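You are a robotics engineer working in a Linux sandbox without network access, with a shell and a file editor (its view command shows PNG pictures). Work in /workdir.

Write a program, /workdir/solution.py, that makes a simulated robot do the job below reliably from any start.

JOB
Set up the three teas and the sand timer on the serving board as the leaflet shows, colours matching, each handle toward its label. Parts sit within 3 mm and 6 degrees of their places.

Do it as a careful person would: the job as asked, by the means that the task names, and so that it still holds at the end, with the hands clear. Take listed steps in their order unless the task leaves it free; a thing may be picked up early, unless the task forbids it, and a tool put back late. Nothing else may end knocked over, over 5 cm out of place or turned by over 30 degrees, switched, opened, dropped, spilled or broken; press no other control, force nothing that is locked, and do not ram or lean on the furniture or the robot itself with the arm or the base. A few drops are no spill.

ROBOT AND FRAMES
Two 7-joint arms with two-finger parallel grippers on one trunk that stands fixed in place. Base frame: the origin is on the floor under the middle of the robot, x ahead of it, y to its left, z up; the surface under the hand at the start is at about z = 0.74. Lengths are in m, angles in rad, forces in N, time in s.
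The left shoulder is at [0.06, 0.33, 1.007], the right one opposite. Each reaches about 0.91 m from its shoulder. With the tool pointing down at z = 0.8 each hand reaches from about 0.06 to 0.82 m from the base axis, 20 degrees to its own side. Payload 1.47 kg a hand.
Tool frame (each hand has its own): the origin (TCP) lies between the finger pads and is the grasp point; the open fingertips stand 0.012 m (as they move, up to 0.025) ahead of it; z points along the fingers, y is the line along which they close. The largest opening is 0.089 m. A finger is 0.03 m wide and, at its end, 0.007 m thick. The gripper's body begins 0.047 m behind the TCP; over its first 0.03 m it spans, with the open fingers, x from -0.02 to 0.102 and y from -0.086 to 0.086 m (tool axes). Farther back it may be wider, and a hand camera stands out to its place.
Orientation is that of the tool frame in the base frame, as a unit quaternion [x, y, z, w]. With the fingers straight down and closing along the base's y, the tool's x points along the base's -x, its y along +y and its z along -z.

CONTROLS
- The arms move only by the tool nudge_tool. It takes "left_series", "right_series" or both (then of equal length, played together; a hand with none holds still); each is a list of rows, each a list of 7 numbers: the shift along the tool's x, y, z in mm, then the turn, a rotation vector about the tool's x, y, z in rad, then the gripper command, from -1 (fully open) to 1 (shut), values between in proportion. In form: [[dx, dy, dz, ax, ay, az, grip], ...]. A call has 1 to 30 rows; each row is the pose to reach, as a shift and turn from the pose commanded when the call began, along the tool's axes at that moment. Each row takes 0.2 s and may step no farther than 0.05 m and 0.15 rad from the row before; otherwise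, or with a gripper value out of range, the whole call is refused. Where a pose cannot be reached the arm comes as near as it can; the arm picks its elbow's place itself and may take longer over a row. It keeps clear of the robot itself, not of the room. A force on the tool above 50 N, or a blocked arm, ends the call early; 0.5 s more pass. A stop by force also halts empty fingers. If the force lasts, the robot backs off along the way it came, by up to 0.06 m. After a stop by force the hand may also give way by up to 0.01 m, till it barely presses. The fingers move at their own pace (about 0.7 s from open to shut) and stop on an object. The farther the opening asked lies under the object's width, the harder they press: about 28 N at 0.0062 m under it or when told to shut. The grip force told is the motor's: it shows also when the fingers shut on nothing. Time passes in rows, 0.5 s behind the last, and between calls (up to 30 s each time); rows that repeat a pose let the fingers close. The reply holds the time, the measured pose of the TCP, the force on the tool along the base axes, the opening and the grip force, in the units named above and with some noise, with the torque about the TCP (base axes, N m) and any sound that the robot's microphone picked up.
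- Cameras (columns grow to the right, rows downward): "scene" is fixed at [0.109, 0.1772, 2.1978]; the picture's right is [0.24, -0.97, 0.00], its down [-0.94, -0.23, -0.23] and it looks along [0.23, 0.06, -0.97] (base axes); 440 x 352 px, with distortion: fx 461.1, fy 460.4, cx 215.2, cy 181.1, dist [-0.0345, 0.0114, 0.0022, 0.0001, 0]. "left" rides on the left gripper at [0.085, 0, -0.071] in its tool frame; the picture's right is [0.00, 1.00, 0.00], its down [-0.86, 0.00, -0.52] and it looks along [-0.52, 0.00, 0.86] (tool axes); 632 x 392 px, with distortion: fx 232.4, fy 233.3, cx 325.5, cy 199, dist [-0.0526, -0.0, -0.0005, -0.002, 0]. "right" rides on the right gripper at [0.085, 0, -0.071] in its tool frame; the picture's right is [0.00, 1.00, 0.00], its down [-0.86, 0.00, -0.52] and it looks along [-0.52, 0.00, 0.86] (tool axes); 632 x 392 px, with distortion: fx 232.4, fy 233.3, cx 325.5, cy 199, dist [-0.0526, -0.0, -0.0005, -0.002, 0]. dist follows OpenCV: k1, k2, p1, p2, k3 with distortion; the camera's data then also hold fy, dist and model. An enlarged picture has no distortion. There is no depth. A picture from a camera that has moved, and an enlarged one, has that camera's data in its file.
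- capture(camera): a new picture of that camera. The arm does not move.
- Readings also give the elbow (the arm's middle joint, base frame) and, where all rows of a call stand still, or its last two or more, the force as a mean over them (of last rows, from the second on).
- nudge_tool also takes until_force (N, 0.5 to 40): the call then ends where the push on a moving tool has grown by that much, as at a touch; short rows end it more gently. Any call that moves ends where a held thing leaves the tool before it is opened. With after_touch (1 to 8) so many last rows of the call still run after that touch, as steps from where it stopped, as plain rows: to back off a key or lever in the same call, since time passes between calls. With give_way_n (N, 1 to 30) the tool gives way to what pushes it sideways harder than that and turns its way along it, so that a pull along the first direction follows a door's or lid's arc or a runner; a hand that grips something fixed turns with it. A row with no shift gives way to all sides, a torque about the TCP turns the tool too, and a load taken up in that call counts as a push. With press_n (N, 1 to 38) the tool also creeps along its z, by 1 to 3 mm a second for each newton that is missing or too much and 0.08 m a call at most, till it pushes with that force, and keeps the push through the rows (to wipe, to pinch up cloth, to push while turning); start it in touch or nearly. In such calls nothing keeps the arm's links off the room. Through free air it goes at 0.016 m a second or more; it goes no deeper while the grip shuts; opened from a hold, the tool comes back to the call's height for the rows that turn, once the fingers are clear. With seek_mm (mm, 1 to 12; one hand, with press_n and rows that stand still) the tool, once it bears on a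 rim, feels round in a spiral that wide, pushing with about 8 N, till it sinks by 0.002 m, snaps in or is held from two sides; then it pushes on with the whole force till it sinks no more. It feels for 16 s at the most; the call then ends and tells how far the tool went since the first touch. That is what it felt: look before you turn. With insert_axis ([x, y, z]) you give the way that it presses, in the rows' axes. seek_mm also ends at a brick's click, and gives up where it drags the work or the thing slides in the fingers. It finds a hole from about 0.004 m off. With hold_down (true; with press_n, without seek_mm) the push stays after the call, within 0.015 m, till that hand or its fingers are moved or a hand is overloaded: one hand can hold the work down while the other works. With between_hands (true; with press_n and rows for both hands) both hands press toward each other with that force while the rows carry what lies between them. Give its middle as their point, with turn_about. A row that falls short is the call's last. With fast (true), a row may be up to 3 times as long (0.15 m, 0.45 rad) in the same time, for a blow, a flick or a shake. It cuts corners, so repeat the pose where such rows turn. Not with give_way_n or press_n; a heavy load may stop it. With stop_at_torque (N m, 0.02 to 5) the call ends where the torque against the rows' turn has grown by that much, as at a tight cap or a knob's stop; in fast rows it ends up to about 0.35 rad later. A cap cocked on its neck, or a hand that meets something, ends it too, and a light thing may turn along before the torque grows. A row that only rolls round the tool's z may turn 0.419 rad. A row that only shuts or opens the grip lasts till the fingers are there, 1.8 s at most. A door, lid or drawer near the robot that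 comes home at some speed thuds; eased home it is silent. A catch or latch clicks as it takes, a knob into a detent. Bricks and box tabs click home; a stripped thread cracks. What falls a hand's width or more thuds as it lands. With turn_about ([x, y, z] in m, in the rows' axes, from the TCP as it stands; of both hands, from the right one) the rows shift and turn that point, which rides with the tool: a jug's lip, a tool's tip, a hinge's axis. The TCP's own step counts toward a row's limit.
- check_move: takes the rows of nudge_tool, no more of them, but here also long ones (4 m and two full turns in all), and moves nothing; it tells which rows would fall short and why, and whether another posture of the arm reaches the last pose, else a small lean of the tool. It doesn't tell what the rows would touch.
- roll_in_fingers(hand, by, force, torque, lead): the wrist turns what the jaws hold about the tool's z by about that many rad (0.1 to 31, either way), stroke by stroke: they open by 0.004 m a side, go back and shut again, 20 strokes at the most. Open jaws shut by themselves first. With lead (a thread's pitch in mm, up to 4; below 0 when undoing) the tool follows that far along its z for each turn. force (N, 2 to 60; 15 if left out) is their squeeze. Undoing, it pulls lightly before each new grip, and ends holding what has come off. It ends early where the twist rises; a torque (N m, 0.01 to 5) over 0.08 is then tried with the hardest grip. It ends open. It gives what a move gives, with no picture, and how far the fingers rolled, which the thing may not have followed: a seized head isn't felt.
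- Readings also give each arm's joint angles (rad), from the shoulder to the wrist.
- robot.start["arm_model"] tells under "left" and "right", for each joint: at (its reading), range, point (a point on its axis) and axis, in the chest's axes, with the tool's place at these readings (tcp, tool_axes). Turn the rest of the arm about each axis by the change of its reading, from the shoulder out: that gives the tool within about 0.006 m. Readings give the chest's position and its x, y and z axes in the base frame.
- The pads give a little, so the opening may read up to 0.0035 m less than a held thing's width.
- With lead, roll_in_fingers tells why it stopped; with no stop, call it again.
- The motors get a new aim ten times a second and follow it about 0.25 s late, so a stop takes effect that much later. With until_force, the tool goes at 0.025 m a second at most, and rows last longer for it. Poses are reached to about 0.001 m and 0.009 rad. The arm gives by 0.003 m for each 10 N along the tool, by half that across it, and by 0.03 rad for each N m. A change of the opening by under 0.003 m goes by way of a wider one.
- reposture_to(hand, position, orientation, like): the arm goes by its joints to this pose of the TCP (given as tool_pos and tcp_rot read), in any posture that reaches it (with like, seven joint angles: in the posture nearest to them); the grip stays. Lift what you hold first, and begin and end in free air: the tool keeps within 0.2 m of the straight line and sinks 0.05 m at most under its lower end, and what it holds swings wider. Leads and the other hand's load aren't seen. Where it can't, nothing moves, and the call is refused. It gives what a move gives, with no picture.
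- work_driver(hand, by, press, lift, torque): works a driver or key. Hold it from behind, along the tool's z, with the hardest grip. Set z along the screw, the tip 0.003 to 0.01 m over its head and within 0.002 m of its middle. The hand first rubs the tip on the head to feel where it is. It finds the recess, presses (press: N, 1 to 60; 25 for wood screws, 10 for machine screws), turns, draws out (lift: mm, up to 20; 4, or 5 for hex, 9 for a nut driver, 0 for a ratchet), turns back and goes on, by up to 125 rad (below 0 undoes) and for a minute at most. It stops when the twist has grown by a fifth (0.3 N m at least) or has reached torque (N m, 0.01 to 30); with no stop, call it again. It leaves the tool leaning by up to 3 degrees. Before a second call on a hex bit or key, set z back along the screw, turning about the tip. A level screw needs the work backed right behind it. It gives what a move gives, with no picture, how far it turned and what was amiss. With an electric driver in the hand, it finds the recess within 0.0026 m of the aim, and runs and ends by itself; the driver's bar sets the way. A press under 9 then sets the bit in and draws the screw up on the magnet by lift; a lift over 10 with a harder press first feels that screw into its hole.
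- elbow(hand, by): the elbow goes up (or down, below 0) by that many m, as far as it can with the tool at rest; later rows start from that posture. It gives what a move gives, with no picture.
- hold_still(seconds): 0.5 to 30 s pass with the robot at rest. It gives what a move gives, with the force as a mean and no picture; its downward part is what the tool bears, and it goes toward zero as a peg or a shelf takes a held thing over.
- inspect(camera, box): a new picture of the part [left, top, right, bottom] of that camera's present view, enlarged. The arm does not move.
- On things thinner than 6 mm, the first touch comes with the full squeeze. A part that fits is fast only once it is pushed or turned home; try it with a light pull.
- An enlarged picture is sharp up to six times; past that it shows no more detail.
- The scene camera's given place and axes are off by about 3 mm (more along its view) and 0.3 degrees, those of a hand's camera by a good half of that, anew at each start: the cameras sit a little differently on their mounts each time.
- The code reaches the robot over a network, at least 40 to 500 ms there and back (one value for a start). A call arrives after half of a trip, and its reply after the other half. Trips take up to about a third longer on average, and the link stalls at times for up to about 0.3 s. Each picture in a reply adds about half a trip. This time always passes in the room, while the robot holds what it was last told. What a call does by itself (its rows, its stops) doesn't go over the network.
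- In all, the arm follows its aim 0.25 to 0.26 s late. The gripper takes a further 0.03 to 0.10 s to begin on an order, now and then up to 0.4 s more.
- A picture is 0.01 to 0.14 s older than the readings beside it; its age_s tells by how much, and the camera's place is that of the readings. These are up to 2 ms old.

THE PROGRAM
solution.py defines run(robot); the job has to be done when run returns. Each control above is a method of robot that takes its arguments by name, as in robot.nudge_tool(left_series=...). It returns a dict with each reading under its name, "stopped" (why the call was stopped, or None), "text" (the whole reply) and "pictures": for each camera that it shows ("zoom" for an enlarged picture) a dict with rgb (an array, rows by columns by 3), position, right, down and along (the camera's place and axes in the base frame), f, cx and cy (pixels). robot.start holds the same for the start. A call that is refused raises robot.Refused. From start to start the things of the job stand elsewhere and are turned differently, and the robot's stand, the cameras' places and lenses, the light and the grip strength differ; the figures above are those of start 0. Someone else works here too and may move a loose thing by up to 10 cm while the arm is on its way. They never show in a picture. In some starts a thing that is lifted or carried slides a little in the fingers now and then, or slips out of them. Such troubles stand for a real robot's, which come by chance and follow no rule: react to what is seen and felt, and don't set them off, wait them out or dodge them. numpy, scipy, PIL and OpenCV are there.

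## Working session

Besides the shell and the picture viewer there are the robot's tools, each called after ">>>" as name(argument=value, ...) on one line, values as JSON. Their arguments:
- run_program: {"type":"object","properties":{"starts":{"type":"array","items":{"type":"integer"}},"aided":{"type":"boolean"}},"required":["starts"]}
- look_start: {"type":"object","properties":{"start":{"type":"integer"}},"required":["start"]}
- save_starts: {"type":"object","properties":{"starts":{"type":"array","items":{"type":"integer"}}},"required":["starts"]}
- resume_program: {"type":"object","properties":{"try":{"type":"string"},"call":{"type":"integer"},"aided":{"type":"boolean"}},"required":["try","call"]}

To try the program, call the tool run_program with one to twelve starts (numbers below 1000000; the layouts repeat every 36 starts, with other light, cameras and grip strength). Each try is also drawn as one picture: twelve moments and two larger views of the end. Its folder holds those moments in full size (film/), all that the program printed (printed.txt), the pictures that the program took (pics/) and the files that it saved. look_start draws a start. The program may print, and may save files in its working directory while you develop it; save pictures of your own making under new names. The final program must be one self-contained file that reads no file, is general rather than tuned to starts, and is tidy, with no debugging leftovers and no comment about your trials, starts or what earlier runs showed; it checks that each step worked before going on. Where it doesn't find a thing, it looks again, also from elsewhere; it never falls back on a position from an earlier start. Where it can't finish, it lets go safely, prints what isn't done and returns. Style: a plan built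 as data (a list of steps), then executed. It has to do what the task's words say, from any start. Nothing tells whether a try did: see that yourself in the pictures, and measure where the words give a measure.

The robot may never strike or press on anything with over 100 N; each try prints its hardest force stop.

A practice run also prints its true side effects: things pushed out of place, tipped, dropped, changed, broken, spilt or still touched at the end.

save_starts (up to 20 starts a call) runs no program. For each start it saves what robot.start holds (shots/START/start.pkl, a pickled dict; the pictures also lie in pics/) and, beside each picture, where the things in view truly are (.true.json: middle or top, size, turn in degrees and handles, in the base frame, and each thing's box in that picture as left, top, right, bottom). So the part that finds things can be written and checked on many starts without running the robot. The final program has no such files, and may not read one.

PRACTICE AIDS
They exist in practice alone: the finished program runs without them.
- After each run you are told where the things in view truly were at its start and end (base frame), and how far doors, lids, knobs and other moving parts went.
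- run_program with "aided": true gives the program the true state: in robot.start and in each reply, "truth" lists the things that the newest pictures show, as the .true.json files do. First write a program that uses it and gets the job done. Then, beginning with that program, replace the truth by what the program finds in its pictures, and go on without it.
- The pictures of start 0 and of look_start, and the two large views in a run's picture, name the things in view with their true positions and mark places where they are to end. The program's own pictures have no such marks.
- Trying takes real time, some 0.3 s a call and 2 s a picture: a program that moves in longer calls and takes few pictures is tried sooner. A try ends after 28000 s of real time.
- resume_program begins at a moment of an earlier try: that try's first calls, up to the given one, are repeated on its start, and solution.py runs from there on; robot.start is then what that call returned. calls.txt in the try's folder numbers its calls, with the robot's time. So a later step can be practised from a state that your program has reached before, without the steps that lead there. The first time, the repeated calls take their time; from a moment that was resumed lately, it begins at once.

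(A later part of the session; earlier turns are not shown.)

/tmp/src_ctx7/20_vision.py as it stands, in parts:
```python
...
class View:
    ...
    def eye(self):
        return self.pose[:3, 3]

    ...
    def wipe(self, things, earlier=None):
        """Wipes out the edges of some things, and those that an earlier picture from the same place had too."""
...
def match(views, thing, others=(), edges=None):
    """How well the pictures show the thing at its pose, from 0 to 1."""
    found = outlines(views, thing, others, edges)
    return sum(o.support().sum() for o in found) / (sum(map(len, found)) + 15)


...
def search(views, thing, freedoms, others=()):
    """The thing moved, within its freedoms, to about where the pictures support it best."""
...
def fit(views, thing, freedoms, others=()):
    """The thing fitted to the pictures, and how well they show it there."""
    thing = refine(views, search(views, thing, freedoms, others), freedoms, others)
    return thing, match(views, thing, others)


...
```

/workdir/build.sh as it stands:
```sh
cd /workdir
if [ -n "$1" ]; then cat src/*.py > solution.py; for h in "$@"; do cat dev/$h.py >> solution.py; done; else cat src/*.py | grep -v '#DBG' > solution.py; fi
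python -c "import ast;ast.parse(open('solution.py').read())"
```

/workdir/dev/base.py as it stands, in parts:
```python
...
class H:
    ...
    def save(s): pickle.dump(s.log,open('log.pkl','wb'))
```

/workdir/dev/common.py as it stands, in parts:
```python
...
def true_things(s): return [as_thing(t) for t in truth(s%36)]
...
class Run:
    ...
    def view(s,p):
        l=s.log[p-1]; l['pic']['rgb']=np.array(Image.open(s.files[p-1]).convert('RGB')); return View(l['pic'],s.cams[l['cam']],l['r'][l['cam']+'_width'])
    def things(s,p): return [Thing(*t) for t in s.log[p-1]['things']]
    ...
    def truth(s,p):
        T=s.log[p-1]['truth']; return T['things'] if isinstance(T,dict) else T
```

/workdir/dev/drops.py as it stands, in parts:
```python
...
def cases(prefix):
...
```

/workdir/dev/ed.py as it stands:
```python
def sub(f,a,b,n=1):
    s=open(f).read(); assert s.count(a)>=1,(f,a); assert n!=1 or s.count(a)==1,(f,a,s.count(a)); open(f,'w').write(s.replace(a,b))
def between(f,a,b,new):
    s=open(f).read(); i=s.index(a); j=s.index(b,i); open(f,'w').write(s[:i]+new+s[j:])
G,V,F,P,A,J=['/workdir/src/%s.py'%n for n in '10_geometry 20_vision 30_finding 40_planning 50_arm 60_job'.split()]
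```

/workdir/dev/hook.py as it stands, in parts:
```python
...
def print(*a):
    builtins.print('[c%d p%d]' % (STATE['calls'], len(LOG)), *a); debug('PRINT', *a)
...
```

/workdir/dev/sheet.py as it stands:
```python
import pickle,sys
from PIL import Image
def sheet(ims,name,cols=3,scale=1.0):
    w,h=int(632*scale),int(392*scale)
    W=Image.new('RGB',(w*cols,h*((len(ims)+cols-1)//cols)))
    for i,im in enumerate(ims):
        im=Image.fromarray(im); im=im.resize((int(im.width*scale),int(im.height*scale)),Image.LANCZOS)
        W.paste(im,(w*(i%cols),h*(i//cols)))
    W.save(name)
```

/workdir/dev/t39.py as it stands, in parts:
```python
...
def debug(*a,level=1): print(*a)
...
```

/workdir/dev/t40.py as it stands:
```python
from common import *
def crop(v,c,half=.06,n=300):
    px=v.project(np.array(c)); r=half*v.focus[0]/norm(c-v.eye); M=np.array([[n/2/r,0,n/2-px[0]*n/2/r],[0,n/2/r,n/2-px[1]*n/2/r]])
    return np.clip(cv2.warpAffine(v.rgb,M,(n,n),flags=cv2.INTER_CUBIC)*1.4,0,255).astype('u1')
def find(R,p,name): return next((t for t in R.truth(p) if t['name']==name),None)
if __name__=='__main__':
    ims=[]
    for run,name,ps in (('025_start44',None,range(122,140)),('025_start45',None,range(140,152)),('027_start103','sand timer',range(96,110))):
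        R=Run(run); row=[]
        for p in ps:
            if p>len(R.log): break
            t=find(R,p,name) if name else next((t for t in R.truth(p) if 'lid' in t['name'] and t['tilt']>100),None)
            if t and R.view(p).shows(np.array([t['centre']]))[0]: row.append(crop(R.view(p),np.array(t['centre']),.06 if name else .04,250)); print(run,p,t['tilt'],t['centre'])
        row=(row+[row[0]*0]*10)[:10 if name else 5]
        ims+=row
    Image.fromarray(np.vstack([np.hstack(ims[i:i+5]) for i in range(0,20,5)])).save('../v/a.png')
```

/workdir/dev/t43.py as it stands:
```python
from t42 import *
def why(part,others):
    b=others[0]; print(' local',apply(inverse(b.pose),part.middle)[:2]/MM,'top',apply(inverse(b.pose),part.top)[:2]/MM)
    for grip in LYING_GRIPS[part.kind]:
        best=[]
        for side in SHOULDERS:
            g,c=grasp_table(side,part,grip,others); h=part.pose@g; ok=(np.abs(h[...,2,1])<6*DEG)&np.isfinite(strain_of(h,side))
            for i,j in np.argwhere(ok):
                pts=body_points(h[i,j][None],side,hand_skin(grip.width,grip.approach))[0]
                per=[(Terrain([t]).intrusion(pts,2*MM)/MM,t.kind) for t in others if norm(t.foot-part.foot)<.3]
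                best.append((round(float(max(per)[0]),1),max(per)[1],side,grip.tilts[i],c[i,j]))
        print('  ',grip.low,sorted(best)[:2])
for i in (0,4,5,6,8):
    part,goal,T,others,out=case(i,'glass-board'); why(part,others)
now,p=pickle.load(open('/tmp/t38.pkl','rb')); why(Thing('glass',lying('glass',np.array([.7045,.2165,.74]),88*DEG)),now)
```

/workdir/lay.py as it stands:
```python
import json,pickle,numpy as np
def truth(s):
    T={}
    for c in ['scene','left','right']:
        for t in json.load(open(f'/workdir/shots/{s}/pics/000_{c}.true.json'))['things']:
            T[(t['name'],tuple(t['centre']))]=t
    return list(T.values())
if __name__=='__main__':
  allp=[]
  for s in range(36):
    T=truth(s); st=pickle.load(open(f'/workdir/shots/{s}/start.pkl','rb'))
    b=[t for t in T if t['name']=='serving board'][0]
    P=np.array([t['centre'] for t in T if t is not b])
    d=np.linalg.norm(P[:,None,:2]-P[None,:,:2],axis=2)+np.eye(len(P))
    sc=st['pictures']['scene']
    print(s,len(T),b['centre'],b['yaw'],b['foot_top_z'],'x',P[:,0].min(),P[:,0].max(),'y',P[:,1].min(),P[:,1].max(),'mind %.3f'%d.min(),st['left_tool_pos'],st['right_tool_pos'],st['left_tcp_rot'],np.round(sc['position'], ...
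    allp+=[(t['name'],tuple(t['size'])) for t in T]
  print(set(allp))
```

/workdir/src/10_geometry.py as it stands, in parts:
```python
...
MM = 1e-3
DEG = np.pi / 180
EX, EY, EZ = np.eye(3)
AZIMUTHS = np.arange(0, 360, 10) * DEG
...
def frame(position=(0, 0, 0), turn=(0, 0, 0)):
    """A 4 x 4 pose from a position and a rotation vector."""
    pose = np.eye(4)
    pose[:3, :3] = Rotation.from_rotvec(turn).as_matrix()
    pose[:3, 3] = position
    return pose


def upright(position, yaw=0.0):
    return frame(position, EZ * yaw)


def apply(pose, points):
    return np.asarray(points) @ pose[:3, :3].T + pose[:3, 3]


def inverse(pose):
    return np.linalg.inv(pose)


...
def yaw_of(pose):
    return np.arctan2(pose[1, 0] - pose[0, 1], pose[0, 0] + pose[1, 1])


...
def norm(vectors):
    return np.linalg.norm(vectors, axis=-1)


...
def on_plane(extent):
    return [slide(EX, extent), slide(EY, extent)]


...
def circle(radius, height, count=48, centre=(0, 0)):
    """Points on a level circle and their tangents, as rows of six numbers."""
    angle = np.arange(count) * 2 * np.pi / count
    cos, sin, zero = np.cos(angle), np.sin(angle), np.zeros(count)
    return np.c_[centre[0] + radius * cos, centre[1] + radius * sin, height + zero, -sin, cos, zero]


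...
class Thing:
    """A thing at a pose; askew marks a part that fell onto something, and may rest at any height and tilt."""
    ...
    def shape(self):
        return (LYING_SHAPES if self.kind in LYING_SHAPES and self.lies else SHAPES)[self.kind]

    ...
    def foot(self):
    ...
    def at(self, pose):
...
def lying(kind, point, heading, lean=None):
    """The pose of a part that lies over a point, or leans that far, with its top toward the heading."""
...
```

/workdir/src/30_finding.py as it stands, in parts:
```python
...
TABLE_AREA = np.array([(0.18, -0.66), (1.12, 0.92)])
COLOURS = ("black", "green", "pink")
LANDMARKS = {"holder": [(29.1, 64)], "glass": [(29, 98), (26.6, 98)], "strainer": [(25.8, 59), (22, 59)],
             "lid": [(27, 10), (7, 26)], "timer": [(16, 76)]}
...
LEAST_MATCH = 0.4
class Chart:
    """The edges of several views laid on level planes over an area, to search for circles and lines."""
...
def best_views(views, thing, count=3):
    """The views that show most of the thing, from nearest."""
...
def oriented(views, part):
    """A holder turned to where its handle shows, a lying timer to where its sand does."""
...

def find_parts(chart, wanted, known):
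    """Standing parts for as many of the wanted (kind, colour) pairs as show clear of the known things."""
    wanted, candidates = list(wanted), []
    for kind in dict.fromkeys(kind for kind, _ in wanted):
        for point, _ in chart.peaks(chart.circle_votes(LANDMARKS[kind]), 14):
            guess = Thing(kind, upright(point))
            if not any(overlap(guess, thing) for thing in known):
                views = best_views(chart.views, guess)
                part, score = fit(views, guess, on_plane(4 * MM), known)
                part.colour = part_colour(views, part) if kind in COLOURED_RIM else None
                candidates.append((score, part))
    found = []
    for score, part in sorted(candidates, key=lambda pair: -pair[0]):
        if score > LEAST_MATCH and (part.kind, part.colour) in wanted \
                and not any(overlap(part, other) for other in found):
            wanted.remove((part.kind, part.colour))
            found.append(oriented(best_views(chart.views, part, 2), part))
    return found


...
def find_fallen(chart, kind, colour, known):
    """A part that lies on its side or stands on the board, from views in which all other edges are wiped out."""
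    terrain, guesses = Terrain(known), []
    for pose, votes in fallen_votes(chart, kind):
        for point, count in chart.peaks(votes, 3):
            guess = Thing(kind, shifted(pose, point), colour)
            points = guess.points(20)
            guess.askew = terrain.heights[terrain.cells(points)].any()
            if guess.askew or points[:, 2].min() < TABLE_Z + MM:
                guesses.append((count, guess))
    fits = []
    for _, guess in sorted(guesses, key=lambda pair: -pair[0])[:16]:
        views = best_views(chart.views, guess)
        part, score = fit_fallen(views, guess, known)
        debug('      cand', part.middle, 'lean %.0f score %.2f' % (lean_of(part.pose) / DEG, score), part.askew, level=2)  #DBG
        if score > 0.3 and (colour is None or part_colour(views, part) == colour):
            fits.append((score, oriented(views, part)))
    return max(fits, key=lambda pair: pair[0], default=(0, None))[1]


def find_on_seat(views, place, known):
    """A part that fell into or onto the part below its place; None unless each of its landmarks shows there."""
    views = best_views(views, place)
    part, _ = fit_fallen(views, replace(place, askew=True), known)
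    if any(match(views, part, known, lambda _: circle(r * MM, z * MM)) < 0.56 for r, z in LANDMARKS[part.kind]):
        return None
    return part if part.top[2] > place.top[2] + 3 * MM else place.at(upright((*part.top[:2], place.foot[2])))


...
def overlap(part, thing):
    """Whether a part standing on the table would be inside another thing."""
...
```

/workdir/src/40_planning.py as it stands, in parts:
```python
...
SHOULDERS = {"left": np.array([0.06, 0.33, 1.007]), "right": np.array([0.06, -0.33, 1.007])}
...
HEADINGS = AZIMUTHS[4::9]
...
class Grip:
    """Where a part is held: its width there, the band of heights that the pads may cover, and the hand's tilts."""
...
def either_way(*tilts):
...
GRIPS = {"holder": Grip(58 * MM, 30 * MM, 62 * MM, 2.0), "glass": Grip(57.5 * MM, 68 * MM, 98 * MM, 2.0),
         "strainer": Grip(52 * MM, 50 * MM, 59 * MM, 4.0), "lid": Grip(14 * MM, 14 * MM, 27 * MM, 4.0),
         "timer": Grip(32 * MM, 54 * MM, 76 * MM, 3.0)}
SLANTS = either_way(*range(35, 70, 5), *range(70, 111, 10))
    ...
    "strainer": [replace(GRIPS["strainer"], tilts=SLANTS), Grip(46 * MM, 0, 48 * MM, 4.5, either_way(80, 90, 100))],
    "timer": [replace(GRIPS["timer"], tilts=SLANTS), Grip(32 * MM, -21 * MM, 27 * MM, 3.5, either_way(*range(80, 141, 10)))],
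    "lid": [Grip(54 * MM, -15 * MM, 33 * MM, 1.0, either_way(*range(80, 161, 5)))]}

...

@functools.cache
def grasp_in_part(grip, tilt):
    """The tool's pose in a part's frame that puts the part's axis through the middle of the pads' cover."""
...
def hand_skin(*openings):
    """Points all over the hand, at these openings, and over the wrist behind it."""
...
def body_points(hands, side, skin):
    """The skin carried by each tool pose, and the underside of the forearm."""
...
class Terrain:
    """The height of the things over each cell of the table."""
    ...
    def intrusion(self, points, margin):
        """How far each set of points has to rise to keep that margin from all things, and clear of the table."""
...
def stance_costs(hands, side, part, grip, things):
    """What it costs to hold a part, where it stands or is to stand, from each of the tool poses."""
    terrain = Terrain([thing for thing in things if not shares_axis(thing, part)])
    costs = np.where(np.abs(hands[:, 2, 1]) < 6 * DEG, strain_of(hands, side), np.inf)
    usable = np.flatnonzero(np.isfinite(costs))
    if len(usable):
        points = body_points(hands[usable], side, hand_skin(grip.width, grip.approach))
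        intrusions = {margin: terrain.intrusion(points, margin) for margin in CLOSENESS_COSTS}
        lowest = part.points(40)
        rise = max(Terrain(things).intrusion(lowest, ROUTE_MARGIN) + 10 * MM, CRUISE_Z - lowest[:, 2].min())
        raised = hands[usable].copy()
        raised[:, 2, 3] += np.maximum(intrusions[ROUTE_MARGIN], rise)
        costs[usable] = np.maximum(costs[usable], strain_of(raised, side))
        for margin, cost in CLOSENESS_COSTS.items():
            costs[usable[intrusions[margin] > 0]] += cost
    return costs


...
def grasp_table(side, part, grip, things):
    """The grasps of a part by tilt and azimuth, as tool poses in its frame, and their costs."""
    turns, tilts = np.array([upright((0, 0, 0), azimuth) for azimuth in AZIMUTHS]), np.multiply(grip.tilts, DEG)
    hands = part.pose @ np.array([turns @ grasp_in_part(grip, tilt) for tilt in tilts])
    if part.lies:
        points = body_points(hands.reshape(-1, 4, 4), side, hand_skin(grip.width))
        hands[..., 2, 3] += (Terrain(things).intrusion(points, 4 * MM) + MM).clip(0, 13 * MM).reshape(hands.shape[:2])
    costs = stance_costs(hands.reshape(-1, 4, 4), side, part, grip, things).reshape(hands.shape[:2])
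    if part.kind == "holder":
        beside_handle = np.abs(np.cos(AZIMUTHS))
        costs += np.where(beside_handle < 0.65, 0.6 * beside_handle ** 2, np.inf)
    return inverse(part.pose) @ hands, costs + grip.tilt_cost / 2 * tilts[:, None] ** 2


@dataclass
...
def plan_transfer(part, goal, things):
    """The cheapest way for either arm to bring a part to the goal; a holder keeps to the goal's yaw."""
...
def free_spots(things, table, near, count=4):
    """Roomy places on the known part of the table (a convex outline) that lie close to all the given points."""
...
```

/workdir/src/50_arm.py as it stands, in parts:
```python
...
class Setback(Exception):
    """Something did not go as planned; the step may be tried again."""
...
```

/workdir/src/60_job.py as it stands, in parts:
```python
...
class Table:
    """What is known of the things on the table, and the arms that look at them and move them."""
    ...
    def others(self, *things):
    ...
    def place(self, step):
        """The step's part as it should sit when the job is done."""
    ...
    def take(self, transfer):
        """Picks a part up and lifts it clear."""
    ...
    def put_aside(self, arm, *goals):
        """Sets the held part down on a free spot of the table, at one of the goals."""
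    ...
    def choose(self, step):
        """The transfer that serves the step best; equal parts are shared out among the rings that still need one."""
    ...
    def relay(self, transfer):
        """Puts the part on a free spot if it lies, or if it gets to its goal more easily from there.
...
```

```bash
cd /workdir/dev; export OMP_NUM_THREADS=1; python - <<'E'
from ed import *
between(P,'''    """The grasps of a part by tilt and azimuth''','''    if part.kind == "holder":
        beside''','''    """The grasps of a part by tilt and azimuth, as tool poses in its frame, and their costs.

    On a lying part the pads are set higher, as far as needed to keep them off what it lies on or against.
    """
    turns, tilts = np.array([upright((0, 0, 0), azimuth) for azimuth in AZIMUTHS]), np.multiply(grip.tilts, DEG)
    hands = (part.pose @ np.array([turns @ grasp_in_part(grip, tilt) for tilt in tilts])).reshape(-1, 4, 4)
    lifts, level = np.zeros(len(hands)), closes_level(hands)
    if part.lies:
        points = body_points(hands[level], side, hand_skin(grip.width))
        lifts[level] = (Terrain(things).intrusion(points, 4 * MM) + MM).clip(0, 17 * MM)
    hands[:, 2, 3] += lifts
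    costs = (stance_costs(hands, side, part, grip, things) + (lifts / MM - 13).clip(0)).reshape(len(tilts), -1)
''')
sub(P,'return inverse(part.pose) @ hands, costs +','return (inverse(part.pose) @ hands).reshape(*costs.shape, 4, 4), costs +')
sub(P,'np.abs(hands[:, 2, 1]) < 6 * DEG, strain_of','closes_level(hands), strain_of')
sub(P,'''@functools.cache
def grasp_in_part''','''def closes_level(hands):
    return np.abs(hands[..., 2, 1]) < 6 * DEG


@functools.cache
def grasp_in_part''')
E
python t43.py; time python t42.py 16 glass-board strainer-board timer
```

```text
 local [14.8325 98.55  ] top [-34.1245  98.55  ]
   0.068 [(88.7, 'glass', 'left', np.int64(-90), np.float64(inf)), (88.7, 'glass', 'left', 90, np.float64(inf))]
   0.026000000000000002 [(-3.3, 'board', 'left', 90, np.float64(17.856962576367355)), (-3.0, 'board', 'left', np.int64(-90), np.float64(7.493670127163288))]
   -0.004 [(7.4, 'holder', 'left', np.int64(-80), np.float64(inf)), (7.4, 'holder', 'left', 80, np.float64(inf))]
 local [-44.2932 -98.55  ] top [-93.2502 -98.55  ]
   0.068 [(-3.0, 'board', 'left', np.int64(-80), np.float64(6.331087030157759)), (-3.0, 'board', 'left', 80, np.float64(6.347606162995158))]
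   0.026000000000000002 [(30.5, 'glass', 'left', np.int64(-80), np.float64(inf)), (30.5, 'glass', 'left', 80, np.float64(inf))]
   -0.004 [(0.4, 'holder', 'left', np.int64(-100), np.float64(inf)), (0.4, 'holder', 'left', 100, np.float64(inf))]
 local [-153.4224  -98.55  ] top [-104.4654  -98.55  ]
   0.068 [(20.9, 'holder', 'left', np.int64(-45), np.float64(inf)), (20.9, 'holder', 'right', np.int64(-45), np.float64(inf))]
   0.026000000000000002 [(-3.0, 'board', 'left', np.int64(-90), np.float64(7.511532463678212)), (-3.0, 'board', 'left', 90, np.float64(7.504021436503646))]
   -0.004 [(-3.0, 'board', 'left', np.int64(-100), np.float64(9.02746513434393)), (-3.0, 'board', 'left', 100, np.float64(9.032981772994567))]
 local [-128.1894   98.55  ] top [-177.1464   98.55  ]
   0.068 [(-3.0, 'board', 'left', 80, np.float64(6.311483609593013)), (-3.0, 'board', 'right', 80, np.float64(6.455066170108202))]
   0.026000000000000002 [(58.4, 'glass', 'left', np.int64(-80), np.float64(inf)), (58.4, 'glass', 'left', 80, np.float64(inf))]
   -0.004 [(49.4, 'glass', 'left', np.int64(-100), np.float64(inf)), (49.4, 'glass', 'left', 100, np.float64(inf))]
 local [-133.6358  -98.55  ] top [-84.6788 -98.55  ]
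   0.068 [(-3.0, 'board', 'left', np.int64(-80), np.float64(6.357143580313908)), (-3.0, 'board', 'left', 80, np.float64(6.323051509483287))]
   0.026000000000000002 [(31.3, 'glass', 'left', np.int64(-100), np.float64(inf)), (31.3, 'glass', 'left', 100, np.float64(inf))]
   -0.004 [(-2.1, 'board', 'left', np.int64(-90), np.float64(8.462660749628146)), (-2.1, 'board', 'left', 90, np.float64(8.454014166741967))]
 local [-66.8527  91.8417] top [-115.7948   93.0521]
   0.068 [(88.7, 'glass', 'left', np.int64(-90), np.float64(inf)), (88.7, 'glass', 'left', 90, np.float64(inf))]
   0.026000000000000002 [(-2.0, 'board', 'left', np.int64(-80), np.float64(17.31120574051535)), (8.5, 'holder', 'left', np.int64(-90), np.float64(inf))]
   -0.004 [(44.1, 'holder', 'left', np.int64(-100), np.float64(inf)), (44.1, 'holder', 'left', 100, np.float64(inf))]
ok   0 glass-board [0.65 0.24] | 16.8 l g26 t-90->88 | 2.3 l g68 t-35->0 15s
ok   1 glass-board [ 0.71 -0.02] | 2.8 r g68 t-35->0 2s
ok   2 glass-board [0.45 0.26] | 15.5 l g68 t-90->88 | 2.3 l g68 t-35->0 23s
ok   3 glass-board [0.45 0.36] | 3.6 l g68 t-35->0 3s
ok   4 glass-board [0.5  0.26] | 15.1 l g68 t-80->88 | 2.3 l g68 t-35->0 21s
ok   5 glass-board [0.5 0.3] | 16.8 l g26 t-90->88 | 2.3 l g68 t-35->0 22s
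ok   6 glass-board [ 0.52 -0.02] | 15.4 l g68 t80->88 | 2.7 l g68 t-40->0 21s
ok   7 glass-board [0.42 0.07] | 15.3 l g68 t-80->88 | 2.5 l g68 t-40->0 32s
ok   8 glass-board [0.54 0.28] | 15.1 l g68 t-80->88 | 2.3 l g68 t-35->0 24s
ok   9 glass-board [0.67 0.38] | 3.6 l g68 t-35->0 4s
ok   10 glass-board [0.47 0.21] | 15.1 l g68 t-80->88 | 2.3 r g68 t-35->0 26s
ok   11 glass-board [0.46 0.27] | 15.2 l g68 t80->88 | 2.3 l g68 t-35->0 30s
ok   12 glass-board [0.69 0.05] | 17.0 l g26 t90->88 | 2.3 l g68 t-35->0 29s
ok   13 glass-board [0.64 0.25] | 15.2 l g68 t-70->88 | 2.3 l g68 t-35->0 25s
ok   14 glass-board [0.71 0.15] | 15.2 l g68 t80->88 | 2.4 l g68 t-35->0 21s
ok   15 glass-board [0.71 0.24] | 3.6 l g68 t-35->0 5s
ok   0 strainer-board [0.65 0.1 ] | 4.3 r g50 t-35->0 5s
ok   1 strainer-board [0.51 0.31] | 3.4 l g50 t35->0 4s
ok   2 strainer-board [0.65 0.11] | 5.1 r g50 t-40->0 3s
ok   3 strainer-board [0.45 0.33] | 6.6 l g50 t-55->0 10s
ok   4 strainer-board [0.51 0.08] | 16.7 l g50 t-80->78 | 3.1 r g50 t35->0 23s
ok   5 strainer-board [ 0.49 -0.03] | 3.4 r g50 t-35->0 4s
ok   6 strainer-board [ 0.69 -0.11] | 32.3 r g0 t80->78 | 3.4 l g50 t35->0 22s
FAIL 7 strainer-board [0.63 0.21] direct inf 6s
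FAIL 8 strainer-board [0.74 0.19] direct inf 5s
ok   9 strainer-board [0.49 0.25] | 18.8 l g50 t-90->78 | 3.1 l g50 t-35->0 28s
ok   10 strainer-board [0.49 0.04] | 14.9 l g50 t-70->78 | 3.0 l g50 t-35->0 25s
ok   11 strainer-board [0.65 0.11] | 32.9 l g50 t90->78 | 3.1 l g50 t35->0 19s
ok   12 strainer-board [0.49 0.06] | 18.8 l g50 t-90->78 | 3.0 l g50 t-35->0 22s
ok   13 strainer-board [ 0.48 -0.06] | 6.5 l g50 t-55->0 13s
FAIL 14 strainer-board [0.72 0.1 ] direct inf 5s
ok   15 strainer-board [ 0.7  -0.09] | 32.0 r g0 t-80->78 | 3.0 l g50 t-35->0 19s
ok   0 timer [ 0.67 -0.03] | 14.4 r g-21 t80->90 | 2.8 r g54 t-35->0 25s
ok   1 timer [ 0.44 -0.06] | 3.9 l g54 t-45->0 5s
ok   2 timer [ 0.3  -0.05] | 14.1 l g-21 t80->90 | 2.7 r g54 t-35->0 25s
ok   3 timer [ 0.37 -0.19] | 2.7 r g54 t-35->0 6s
ok   4 timer [0.39 0.28] | 3.4 r g54 t-40->0 5s
ok   5 timer [0.44 0.05] | 12.5 l g54 t-70->90 | 3.1 l g54 t-40->0 23s
ok   6 timer [ 0.48 -0.1 ] | 2.7 r g54 t-35->0 4s
ok   7 timer [0.35 0.22] | 13.2 r g54 t-80->90 | 2.7 r g54 t-35->0 27s
ok   8 timer [0.81 0.02] | 27.6 r g-21 t130->90 | 3.0 r g54 t-35->0 14s
ok   9 timer [0.35 0.28] | 5.3 l g54 t60->0 5s
ok   10 timer [ 0.71 -0.21] | 3.8 r g54 t-50->0 4s
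ok   11 timer [ 0.58 -0.3 ] | 5.2 r g54 t60->0 4s
ok   12 timer [ 0.44 -0.14] | 2.8 r g54 t-35->0 4s
ok   13 timer [ 0.53 -0.2 ] | 4.1 r g54 t50->0 5s
ok   14 timer [ 0.47 -0.03] | 3.9 r g54 t-50->0 5s
ok   15 timer [ 0.76 -0.11] | 18.1 r g-21 t100->90 | 2.8 r g54 t-35->0 24s
real	6m2.140s
user	11m28.567s
sys	0m5.650s
```

```bash
cd /workdir; for r in 45 46; do echo == $r; grep -v '^ ' runs/025_start$r/debug.txt | grep -A14 "relay glass" | cut -c1-170 | head -48; done
```

```text
== 45
[c366 p67 t593] relay glass right cost 7.9 tilt -40 [ 0.54  -0.06   0.765] [ 0.555 -0.131  0.765] True
[c372 p69 t632]       truth pre-grasp est-true [-0.69  0.08 -0.05] tilt 88 
[c374 p69 t638]    gripped 0.0576 pose err [-1.66 -0.81 -0.87]
[c376 p70 t641]    in hand w 0.0576 [ 0.1  -0.68 -6.85] pitch -2.6 0.71
[c376 p70 t641]       truth in hand est-true [-2.19  0.19 -4.15] tilt 88 
[c380 p72 t645]    in hand w 0.0576 [-0.   -0.07 -0.02] pitch -0.0 0.73
[c380 p72 t645]       truth in hand est-true [-1.83  0.33 -4.03] tilt 90 
[c382 p72 t653]    entry err [-0.14  1.25 11.9 ]
[c384 p72 t658]    touch [ 0.79 -0.79 -2.38] stop
[c386 p72 t662]    touch [ 0.25  1.29 -2.73] stop
[c388 p72 t666]    touch [-0.82 -0.08 -1.59] stop
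[c391 p72 t672] relay glass right cost 2.3 tilt -35 [ 0.554 -0.131  0.763] [ 0.463 -0.094  0.74 ] False
[c397 p74 t683]       truth pre-grasp est-true [-0.54 -0.32 -1.87] tilt 88 
[c399 p74 t689]    gripped 0.0565 pose err [-1.42 -0.99  0.43]
[c400 p74 t691] TEXT ["right joints allow a turn about the tool's z of: [0.698, -5.411]", 'stopped in row 8 (right hand): the held thing left the tool; the commanded pose
[c400 p74 t691] PRINT glass on ring 3: the glass slipped out of the fingers
[c402 p74 t694]    missing [('glass', None)]
[c450 p84 t746]    seek fallen glass on ring 3
[c450 p84 t746]    fallen glass [ 0.529 -0.087  0.767] lean 88 False
[c450 p84 t746]       truth fallen est-true [-0.14  0.52 -0.05] tilt 88 
[c450 p84 t746] relay glass right cost 2.3 tilt -35 [ 0.561 -0.124  0.765] [ 0.463 -0.094  0.74 ] False
[c458 p86 t781]       truth pre-grasp est-true [ 0.46  0.4  -0.05] tilt 88 
[c460 p86 t787]    gripped 0.0566 pose err [0.69 0.2  0.13]
[c462 p87 t790]    in hand w 0.0566 [ 0.97  -0.123  0.33 ] pitch 0.1 0.75
[c462 p87 t790]       truth in hand est-true [0.671 0.022 0.785] tilt 88 
[c470 p89 t798]    in hand w 0.0566 [-0.25 -0.16 -0.06] pitch 0.0 0.65
[c470 p89 t798]       truth in hand est-true [0.742 0.082 0.387] tilt 1 
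[c472 p89 t808]    entry err [ 0.25  0.14 12.01]
[c474 p89 t812]    touch [-0.15  0.54  0.11] stop
[c477 p89 t817] glass on ring 3 left cost 0.0 tilt 0 [ 0.463 -0.093  0.74 ]
[c493 p91 t840]       truth pre-grasp est-true [0.42 0.37 0.  ] tilt 0 
[c495 p91 t846]    gripped 0.057 pose err [-0.12  0.63 -0.15]
[c496 p91 t849] TEXT ["left joints allow a turn about the tool's z of: [3.491, -3.142]", 'stopped in row 10 (left hand): the held thing left the tool; the commanded pose 
[c496 p91 t849] PRINT glass on ring 3: the glass slipped out of the fingers
[c498 p91 t852]    missing [('glass', None)]
== 46
[c351 p67 t604] relay glass right cost 8.5 tilt -45 [ 0.438 -0.149  0.765] [ 0.465 -0.191  0.765] True
[c368 p69 t638]       truth pre-grasp est-true [ 0.48 -0.45 -0.05] tilt 88 
[c370 p69 t643]    gripped 0.0565 pose err [1.   0.39 0.22]
[c372 p70 t646]    in hand w 0.0565 [ 0.517 -0.314  0.776] pitch 0.3 0.66
[c372 p70 t646]       truth in hand est-true [0.055 0.365 0.865] tilt 88 
[c376 p72 t649]    in hand w 0.0565 [0.11 0.05 0.11] pitch 0.0 0.65
[c376 p72 t649]       truth in hand est-true [-0.25 -0.34  1.22] tilt 87 
[c378 p72 t658]    entry err [ 0.63  0.4  13.  ]
[c380 p72 t663]    touch [ 0.57 -0.17  1.36] stop
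[c383 p72 t669] relay glass right cost 2.3 tilt -35 [ 0.466 -0.191  0.766] [ 0.419 -0.064  0.74 ] False
[c389 p74 t680]       truth pre-grasp est-true [ 0.09 -0.17  1.89] tilt 88 
[c391 p74 t686]    gripped 0.0564 pose err [ 0.405 -0.459 -0.934]
[c393 p75 t688]    in hand w 0.0564 [ 0.27 -0.1  -1.26] pitch -0.5 0.79
[c393 p75 t688]       truth in hand est-true [ 0.51 -0.02  0.38] tilt 88 
[c402 p77 t699]    in hand w 0.0564 [-0.43 -0.18 -0.08] pitch -0.1 0.70
[c402 p77 t699]       truth in hand est-true [-0.04  0.62 -0.06] tilt 1 
[c404 p77 t709]    entry err [-0.53 -0.44 12.05]
[c406 p77 t713]    touch [ 0.35  0.41 -0.16] stop
[c409 p77 t718] glass on ring 3 left cost 0.0 tilt 0 [ 0.419 -0.063  0.74 ]
[c426 p79 t742]       truth pre-grasp est-true [-0.108  0.731  0.   ] tilt 0 
[c428 p79 t748]    gripped 0.056 pose err [0.708 0.069 0.25 ]
[c430 p80 t750]    in hand w 0.056 [ 0.16 -0.47  0.33] pitch 0.0 0.70
[c430 p80 t750]       truth in hand est-true [ 0.13  0.29 -0.23] tilt 0 
[c437 p82 t759]    in hand w 0.056 [ 0.08  0.04 -0.05] pitch 0.1 0.67
```

```bash
cd /workdir/dev; export OMP_NUM_THREADS=1; python t28.py 021,024,025,027 > /tmp/t28_c.txt; python - <<'E'
import re
A={tuple(l.split()[:2]):l for f in ('base','b') for l in open(f'/tmp/t28_{f}.txt')}
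for l in open('/tmp/t28_c.txt'):
    if ' 0.00 false 0.00' in l and 'None' not in l: continue
    print(l.strip(),'   | was',re.search(r'true.*false \S+',A[tuple(l.split()[:2])])[0])
E
```

```text
021_63 p59 glass tip z27 tilt 88: [ 0.2  0.4 -0.1] lean 88 False true 0.72 false 0.23 14s    | was true 0.72 false 0.23
021_63 p71 glass nat z27 tilt 88: [ 0.5  0.6 -0.1] lean 88 False true 0.79 false 0.28 15s    | was true 0.79 false 0.28
021_64 p53 glass aside z123 tilt 0: None true 0.00 false 0.10 13s    | was true 0.00 false 0.10
021_78 p59 glass aside z26 tilt 88: [ 0.5 -0.1  1.6] lean 87 True true 0.56 false 0.00 17s    | was true 0.56 false 0.00
024_42 p43 glass nat z27 tilt 88: [ 1.2  3.8 -0.1] lean 88 False true 0.68 false 0.25 16s    | was true 0.68 false 0.25
025_45 p57 glass tip z27 tilt 88: [-0.6 -0.2 -0.1] lean 88 False true 0.76 false 0.22 16s    | was true 0.76 false 0.22
025_45 p74 glass nat z27 tilt 88: [-0.2  0.6 -0.1] lean 88 False true 0.74 false 0.22 16s    | was true 0.74 false 0.22
025_45 p91 glass nat z27 tilt 88: [-0.3  0.   1. ] lean 87 True true 0.70 false 0.29 17s    | was true 0.70 false 0.29
025_46 p45 glass tip z27 tilt 88: [ 0.2  0.  -0.1] lean 88 False true 0.72 false 0.23 17s    | was true 0.72 false 0.23
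021_62 p26 holder aside z50 tilt 0: [ 0.3  0.4 -0.2] lean 1 True true 0.39 false 0.12 6s    | was true 0.39 false 0.12
021_63 p38 holder aside z53 tilt 16: [0.8 0.1 0.1] lean 17 True true 0.49 false 0.08 5s    | was true 0.49 false 0.08
021_64 p33 holder aside z50 tilt 0: [-0.2  0.9 -0.9] lean 0 True true 0.42 false 0.08 5s    | was true 0.42 false 0.08
021_65 p49 holder aside z51 tilt 3: [-0.3  0.9  0.8] lean 6 True true 0.48 false 0.00 4s    | was true 0.48 false 0.00
021_72 p19 holder aside z50 tilt 0: [0.3 0.3 1.5] lean 1 True true 0.47 false 0.10 4s    | was true 0.47 false 0.10
021_73 p19 holder aside z50 tilt 2: [ 0.8 -0.1 -1.3] lean 3 True true 0.57 false 0.06 4s    | was true 0.57 false 0.06
021_78 p33 holder aside z50 tilt 3: [ 1.3  0.4 -1.1] lean 3 True true 0.44 false 0.09 5s    | was true 0.44 false 0.09
021_89 p44 holder aside z50 tilt 0: [ 1.  -0.6  0.6] lean 2 True true 0.45 false 0.05 5s    | was true 0.45 false 0.05
021_63 p184 lid aside z27 tilt 150: [ 1.  -0.1 -1.6] lean 151 True true 0.40 false 0.20 15s    | was true 0.00 false 0.00
025_44 p121 lid aside z26 tilt 141: [-0.1  0.4  0.6] lean 142 True true 0.72 false 0.00 20s    | was true 0.49 false 0.00
025_45 p139 lid aside z26 tilt 141: None true 0.00 false 0.55 20s    | was true 0.21 false 0.24
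021_62 p167 strainer aside z100 tilt 69: None true 0.00 false 0.19 15s    | was true 0.00 false 0.19
021_73 p211 strainer aside z25 tilt 79: [0.9 0.4 0.3] lean 78 True true 0.59 false 0.00 15s    | was true 0.59 false 0.00
021_89 p138 strainer aside z26 tilt 78: [ 0.3  0.5 -0.1] lean 78 False true 0.71 false 0.00 16s    | was true 0.71 false 0.00
025_40 p62 strainer nat z26 tilt 78: [ 0.2  0.1 -0.1] lean 78 False true 0.55 false 0.00 15s    | was true 0.55 false 0.00
025_46 p98 strainer aside z38 tilt 78: [-0.7  0.2 -0.1] lean 78 True true 0.55 false 0.24 17s    | was true 0.55 false 0.24
021_62 p327 timer seat z29 tilt 93: [-0.3  0.8  1. ] lean 90 True true 0.58 false 0.00 19s    | was true 0.58 false 0.00
021_63 p261 timer aside z28 tilt 90: [ 1.7 -2.6 -5.8] lean 85 True true 0.53 false 0.00 17s    | was true 0.53 false 0.00
021_64 p191 timer tip z16 tilt 90: [0.5 0.2 0. ] lean 90 False true 0.66 false 0.27 17s    | was true 0.66 false 0.27
021_65 p264 timer aside z28 tilt 90: [-0.6  2.  -5.9] lean 79 True true 0.50 false 0.00 18s    | was true 0.49 false 0.00
021_72 p254 timer aside z57 tilt 0: [-0.8 -0.4 -0.2] lean 1 True true 0.42 false 0.34 18s    | was true 0.42 false 0.33
021_78 p241 timer seat z16 tilt 90: [-0.3 -0.6 -1.3] lean 90 True true 0.50 false 0.45 19s    | was true 0.50 false 0.44
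025_40 p121 timer aside z16 tilt 90: [-0.2  0.1  0. ] lean 90 False true 0.66 false 0.29 18s    | was true 0.66 false 0.29
025_40 p134 timer nat z16 tilt 90: [0.4 0.8 0. ] lean 90 False true 0.68 false 0.28 19s    | was true 0.68 false 0.26
025_41 p129 timer tip z16 tilt 90: [-0.6  0.3  0. ] lean 90 False true 0.62 false 0.13 20s    | was true 0.62 false 0.13
025_44 p186 timer aside z30 tilt 86: [0.9 1.2 0.5] lean 84 True true 0.40 false 0.25 22s    | was true 0.40 false 0.27
025_45 p264 timer tip z16 tilt 90: [0.3 0.1 0. ] lean 90 False true 0.67 false 0.32 20s    | was true 0.67 false 0.00
025_48 p141 timer tip z16 tilt 90: [-0.4  0.2  0. ] lean 90 False true 0.64 false 0.00 16s    | was true 0.64 false 0.29
```

```bash
cd /workdir/dev; export OMP_NUM_THREADS=1; cat > t44.py <<'E'
from common import *
import common
common.debug=lambda *a,**k: print(*a)
from drops import cases
c=[c for c in cases('025_start45') if c[1]==139][0]; d,p,kind,col,ring,mode,t,b,rest=c
q=next((int(l.split(' p')[1].split()[0]) for l in rest[:80] if 'seek fallen' in l),None); print(col,t,q)
R=Run('025_start45'); first=[R.view(i) for i in range(1,9)]; views=[R.view(i) for i in range(q-7,q+1)]; known=R.things(q)
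for x in known: print(x,x.foot)
for v in first: v.wipe([x for x in true_things(45) if x.kind in GRIPS])
for v,e in zip(views,first): v.wipe([x for x in known if x.kind in GRIPS],e)
find_fallen(Chart(views,TABLE_AREA),kind,col,known)
g=Thing('lid',upright(np.array(t['centre'])))
from t40 import crop
ims=[]
for v in best_views(views,g):
    ims.append(crop(v,np.array(t['centre']),.1,400)); v.rgb=v.rgb*v.kept[...,None]; ims.append(crop(v,np.array(t['centre']),.1,400))
Image.fromarray(np.vstack([np.hstack(ims[0::2]),np.hstack(ims[1::2])])).save('../v/a.png')
E
python t44.py
```

```text
green {'name': 'green strainer lid', 'centre': [0.565, 0.194, 0.766], 'size': [0.054, 0.054, 0.027], 'yaw': 24.0, 'tilt': 141, 'foot_top_z': [0.732, 0.801]} 149
board [0.5969 0.2015 0.74  ]
leaflet [0.744  0.2647 0.74  ]
pink lid [0.3338 0.1267 0.74  ]
pink strainer [ 0.3493 -0.1333  0.74  ]
timer [0.3513 0.3036 0.74  ]
holder [0.5919 0.3275 0.752 ]
holder [0.6064 0.2332 0.752 ]
holder [0.6233 0.1407 0.752 ]
glass [0.5917 0.3275 0.768 ]
glass [0.6071 0.233  0.768 ]
glass [ 0.4377 -0.1206  0.7649]
black strainer [0.593  0.3268 0.821 ]
green strainer [0.608  0.2336 0.821 ]
black lid [0.5933 0.3261 0.873 ]
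      cand [ 0.3182 -0.1398  0.7775] lean 152 score 0.52 True
      cand [ 0.3162 -0.1351  0.7781] lean 146 score 0.52 True
      cand [ 0.3162 -0.1421  0.776 ] lean 139 score 0.48 True
      cand [ 0.3176 -0.1377  0.7765] lean 155 score 0.53 True
      cand [ 0.3164 -0.1373  0.7759] lean 148 score 0.52 True
      cand [ 0.3164 -0.1372  0.776 ] lean 149 score 0.51 True
      cand [ 0.3166 -0.1343  0.7807] lean 149 score 0.54 True
      cand [ 0.318  -0.1378  0.7779] lean 157 score 0.55 True
      cand [ 0.3192 -0.1412  0.7783] lean 152 score 0.52 True
      cand [ 0.3195 -0.1407  0.7786] lean 155 score 0.54 True
      cand [ 0.3161 -0.1342  0.7785] lean 150 score 0.54 True
      cand [ 0.3193 -0.141   0.7776] lean 154 score 0.53 True
      cand [ 0.3169 -0.1357  0.7784] lean 149 score 0.52 True
      cand [ 0.3197 -0.1419  0.7777] lean 155 score 0.52 True
      cand [ 0.3202 -0.1414  0.7774] lean 158 score 0.52 True
      cand [ 0.3174 -0.1321  0.7797] lean 150 score 0.51 True
```

View /workdir/v/a.png

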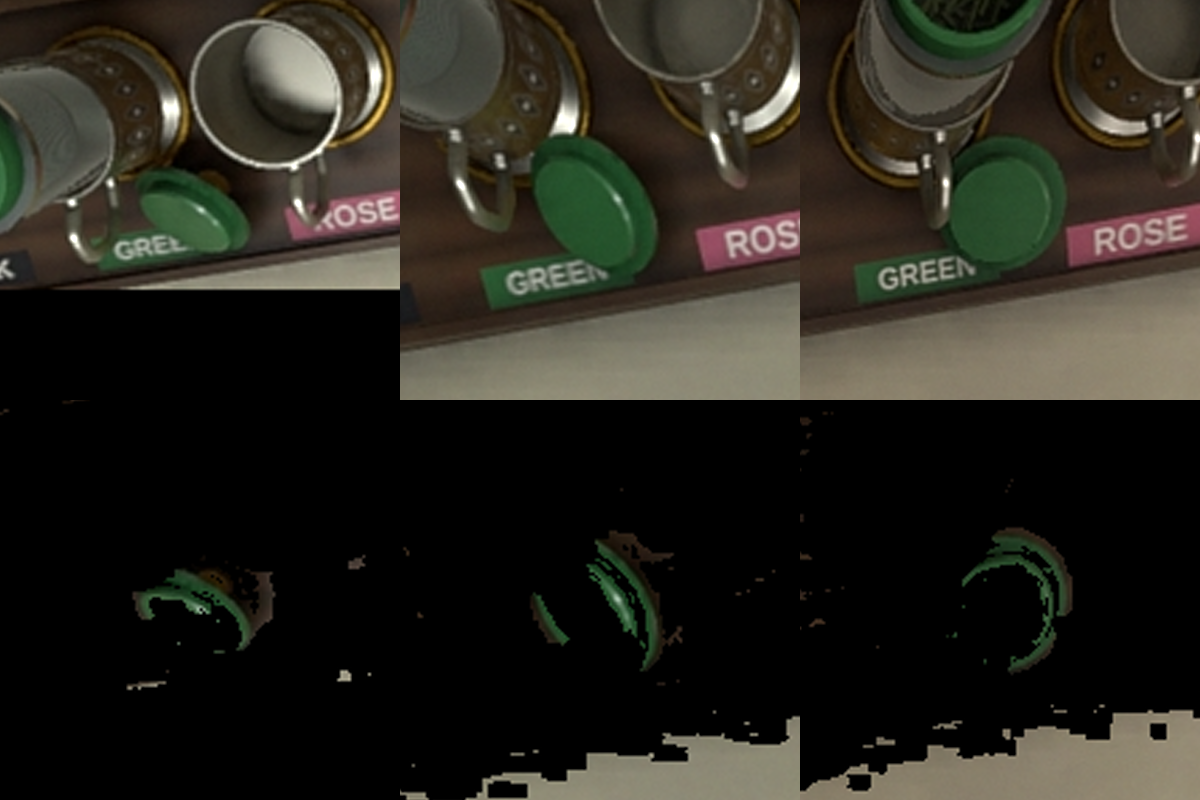

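```bash
cd /workdir/dev; export OMP_NUM_THREADS=1; python - <<'E'
from ed import *
between(F,'''    fits = []
    for _, guess in sorted(guesses''','''        views = best_views(chart.views, guess)
        part, score = fit_fallen''','''    tried, fits = [], []
    for _, guess in sorted(guesses, key=lambda pair: -pair[0]):
        if len(tried) == 20 or sum(norm(guess.middle - other.middle) < 0.04 for other in tried) >= 10:
            continue
        tried.append(guess)
''')
sub(F,'fits.append((score, oriented(views, part)))','fits.append((score - 0.04 * part.askew, oriented(views, part)))')
E
python t44.py | tail -12; cat > t45.py <<'E'
from common import *
knob=lambda vs,t,o=(): match(vs,t,o,lambda _:circle(7*MM,26*MM))
for run,ps in (('025_start44',[(122,123),(124,),(125,),(128,),(130,131)]),('025_start45',[(140,141),(142,143,144)]),('021_start63',[(185,186),(187,188,189)])):
    R=Run(run)
    for P in ps:
        t=next(t for t in R.truth(P[0]) if 'lid' in t['name'] and t['tilt']>100); vs=[R.view(p) for p in P]; res=[]
        for dx,dy in itertools.product((-4,0,4),repeat=2):
            g=Thing('lid',upright((t['centre'][0]+dx*MM,t['centre'][1]+dy*MM,.752))); f,s=fit(vs,g,on_plane(4*MM)); res.append((round(s,2),round(knob(vs,f),2)))
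        print(run,P,max(res))
S=[]
for d in sorted(glob.glob('/workdir/runs/02[457]*'))+sorted(glob.glob('/workdir/runs/017*')):
    R=Run(d.split('/')[-1]); vs=[R.view(i) for i in range(1,9)]; T=R.things(9)
    for c in R.cams.values(): c.mount=np.eye(4)
    for t in T:
        if t.kind=='lid':
            b=best_views(vs,t); f,s=fit(b,t,on_plane(4*MM),T[:2]); S.append((s,knob(b,f,T[:2]),t.colour))
for c in COLOURS: print(c,np.percentile([s[:2] for s in S if s[2]==c],[0,10,50],axis=0).T.round(2))
E
python t45.py
```

```text
      cand [ 0.3192 -0.1412  0.7783] lean 152 score 0.52 True
      cand [ 0.3195 -0.1407  0.7786] lean 155 score 0.54 True
      cand [0.5633 0.1944 0.7665] lean 149 score 0.41 True
      cand [0.5641 0.1936 0.7659] lean 146 score 0.42 True
      cand [0.5646 0.1937 0.766 ] lean 144 score 0.42 True
      cand [0.5647 0.1933 0.7659] lean 143 score 0.43 True
      cand [0.564  0.1936 0.7657] lean 147 score 0.42 True
      cand [0.5602 0.1985 0.7725] lean 139 score 0.20 True
      cand [0.559  0.1982 0.7693] lean 145 score 0.21 True
      cand [0.5542 0.1967 0.7738] lean 140 score 0.22 True
      cand [0.5582 0.1948 0.7804] lean 139 score 0.23 True
      cand [0.5642 0.1939 0.7661] lean 146 score 0.43 True
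025_start44 (122, 123) (np.float64(0.59), np.float64(0.11))
025_start44 (124,) (np.float64(0.39), np.float64(0.14))
025_start44 (125,) (np.float64(0.63), np.float64(0.23))
025_start44 (128,) (np.float64(0.56), np.float64(0.01))
025_start44 (130, 131) (np.float64(0.54), np.float64(0.07))
025_start45 (140, 141) (np.float64(0.45), np.float64(0.15))
025_start45 (142, 143, 144) (np.float64(0.19), np.float64(0.1))
021_start63 (185, 186) (np.float64(0.25), np.float64(0.03))
021_start63 (187, 188, 189) (np.float64(0.26), np.float64(0.07))
black [[0.63 0.69 0.77]
 [0.52 0.59 0.72]]
green [[0.67 0.78 0.83]
 [0.48 0.63 0.75]]
pink [[0.68 0.79 0.85]
 [0.44 0.63 0.71]]
```

```bash
cd /workdir/dev; export OMP_NUM_THREADS=1; cat > t46.py <<'E'
from common import *
from multiprocessing import Pool
def lm(vs,t,o): return min(match(vs,t,o,lambda _:circle(r*MM,z*MM)) for r,z in LANDMARKS[t.kind])
def work(d):
    R=Run(d.split('/')[-1]); vs=[R.view(i) for i in range(1,9)]; T=R.things(9); S=[]
    for c in R.cams.values(): c.mount=np.eye(4)
    for t in T:
        if t.kind in GRIPS:
            b=best_views(vs,t); f,s=fit(b,t,on_plane(4*MM),T[:2]); S.append((s,lm(b,f,T[:2]),t.kind))
    return S
S=sum(Pool(2).map(work,sorted(glob.glob('/workdir/runs/02[1457]*'))+sorted(glob.glob('/workdir/runs/01[67]*'))),[])
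for c in GRIPS: print(c,np.percentile([s[:2] for s in S if s[2]==c],[0,2,10,50],axis=0).T.round(2).tolist())
E
python t46.py
```

```text
holder [[0.5, 0.54, 0.63, 0.69], [0.44, 0.5, 0.57, 0.69]]
glass [[0.52, 0.67, 0.73, 0.8], [0.45, 0.55, 0.6, 0.68]]
strainer [[0.67, 0.71, 0.74, 0.79], [0.64, 0.68, 0.71, 0.79]]
lid [[0.58, 0.62, 0.74, 0.82], [0.32, 0.41, 0.61, 0.73]]
timer [[0.62, 0.64, 0.69, 0.77], [0.49, 0.55, 0.63, 0.72]]
```

```bash
cd /workdir/dev; python - <<'E'
from ed import *
sub(F,'''def find_parts(chart''','''def faintest_landmark(views, part, others):
    return min(match(views, part, others, lambda _: circle(r * MM, z * MM)) for r, z in LANDMARKS[part.kind])


def find_parts(chart''')
sub(F,'''                candidates.append((score, part))
''','''                if score > LEAST_MATCH and faintest_landmark(views, part, known) > 0.28:
                    candidates.append((score, part))
''')
sub(F,'''    for score, part in sorted(candidates, key=lambda pair: -pair[0]):
        if score > LEAST_MATCH and (part.kind, part.colour) in wanted \\
                and not any(overlap(part, other) for other in found):''','''    for _, part in sorted(candidates, key=lambda pair: -pair[0]):
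        if (part.kind, part.colour) in wanted and not any(overlap(part, other) for other in found):''')
sub(F,'''    if any(match(views, part, known, lambda _: circle(r * MM, z * MM)) < 0.56 for r, z in LANDMARKS[part.kind]):''','''    if faintest_landmark(views, part, known) < 0.56:''')
sub(P,'''    "timer": [replace(GRIPS["timer"], tilts=SLANTS), Grip(32 * MM, -21 * MM, 27 * MM, 3.5, either_way(*range(80, 141, 10)))],''','''    "timer": [replace(GRIPS["timer"], tilts=SLANTS),
              Grip(32 * MM, -21 * MM, 27 * MM, 3.5, either_way(*range(80, 141, 10)))],''')
E
cat > inj3.py <<'E'


DONE = set()
_perform, _round, _exec = Table.perform, right_way_round, execute
def _forget(table, arm, part):
    table.things.remove(part); arm.dropped = part; debug('INJECT', 'laid', part)
    raise Setback(f'the {part} slipped out of the fingers (laid)')
def perform(self, step):
    global right_way_round
    rng = np.random.default_rng(int(self.board.foot[0] * 1e5))
    rings = {'glass': rng.integers(1, 3), 'lid': rng.integers(3), 'timer': 3}
    if step.kind in DONE or rings.get(step.kind) != step.ring: return _perform(self, step)
    part = self.choose(step).part; others = self.others(part)
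    if part.lies or part.askew: return _perform(self, step)
    spots = free_spots(others, self.outline, [SHOULDERS['left'], part.foot])
    if step.kind == 'glass':
        poses = [lying('glass', apply(self.board.pose, [x, s * .101, .004]), yaw_of(self.board.pose) + h) for x in rng.permutation([-.14, -.1, -.06, -.02, .02, .06]) for s in (1, -1) for h in (0, np.pi)]
        ter = Terrain([t for t in others if t.kind != 'board'])
        goals = [g for g in map(part.at, poses) if ter.intrusion(g.points(7) + EZ * 6 * MM, 6 * MM) <= 0]
    elif step.kind == 'lid':
        goals = [part.at(lying('lid', s + EZ * z, h, 105 * DEG)) for z in (.03, .045, .06) for s in spots[:2] for h in rng.permutation(AZIMUTHS[::4])]
    else:
        goals = [part.at(lying('timer', s + EZ * .012, h)) for s in spots for h in HEADINGS]
    tr = next((t for t in (plan_transfer(part, g, self.things) for g in goals) if t.cost < 9), None)
    if tr is None: DONE.add(step.kind); debug('INJECT impossible', part); return _perform(self, step)
    arm = self.take(tr); DONE.add(step.kind); self.put_aside(arm, tr.goal)
    if step.kind == 'timer':
        part.pose = part.pose @ frame(EZ * part.shape.height, EX * np.pi); right_way_round = lambda views, timer: timer
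        try:
            for _ in range(2):
                if part.lies: self.relay(plan_transfer(part, self.place(step), self.things))
        finally: right_way_round = _round
    _forget(self, self.arms[self.working], part)
def execute(table, plan):
    failed = []
    while left := _exec(table, plan):
        failed.append(left[0]); print('GIVE UP', left[0]); plan = [s for s in left if s.ring != left[0].ring]
        if any(a.part for a in table.arms.values()): break
    return failed
Table.perform = perform
E
cd ..; sh build.sh hook inj3; awk 'length>120' src/*.py | grep -v DBG
```

```text
(no output)
```

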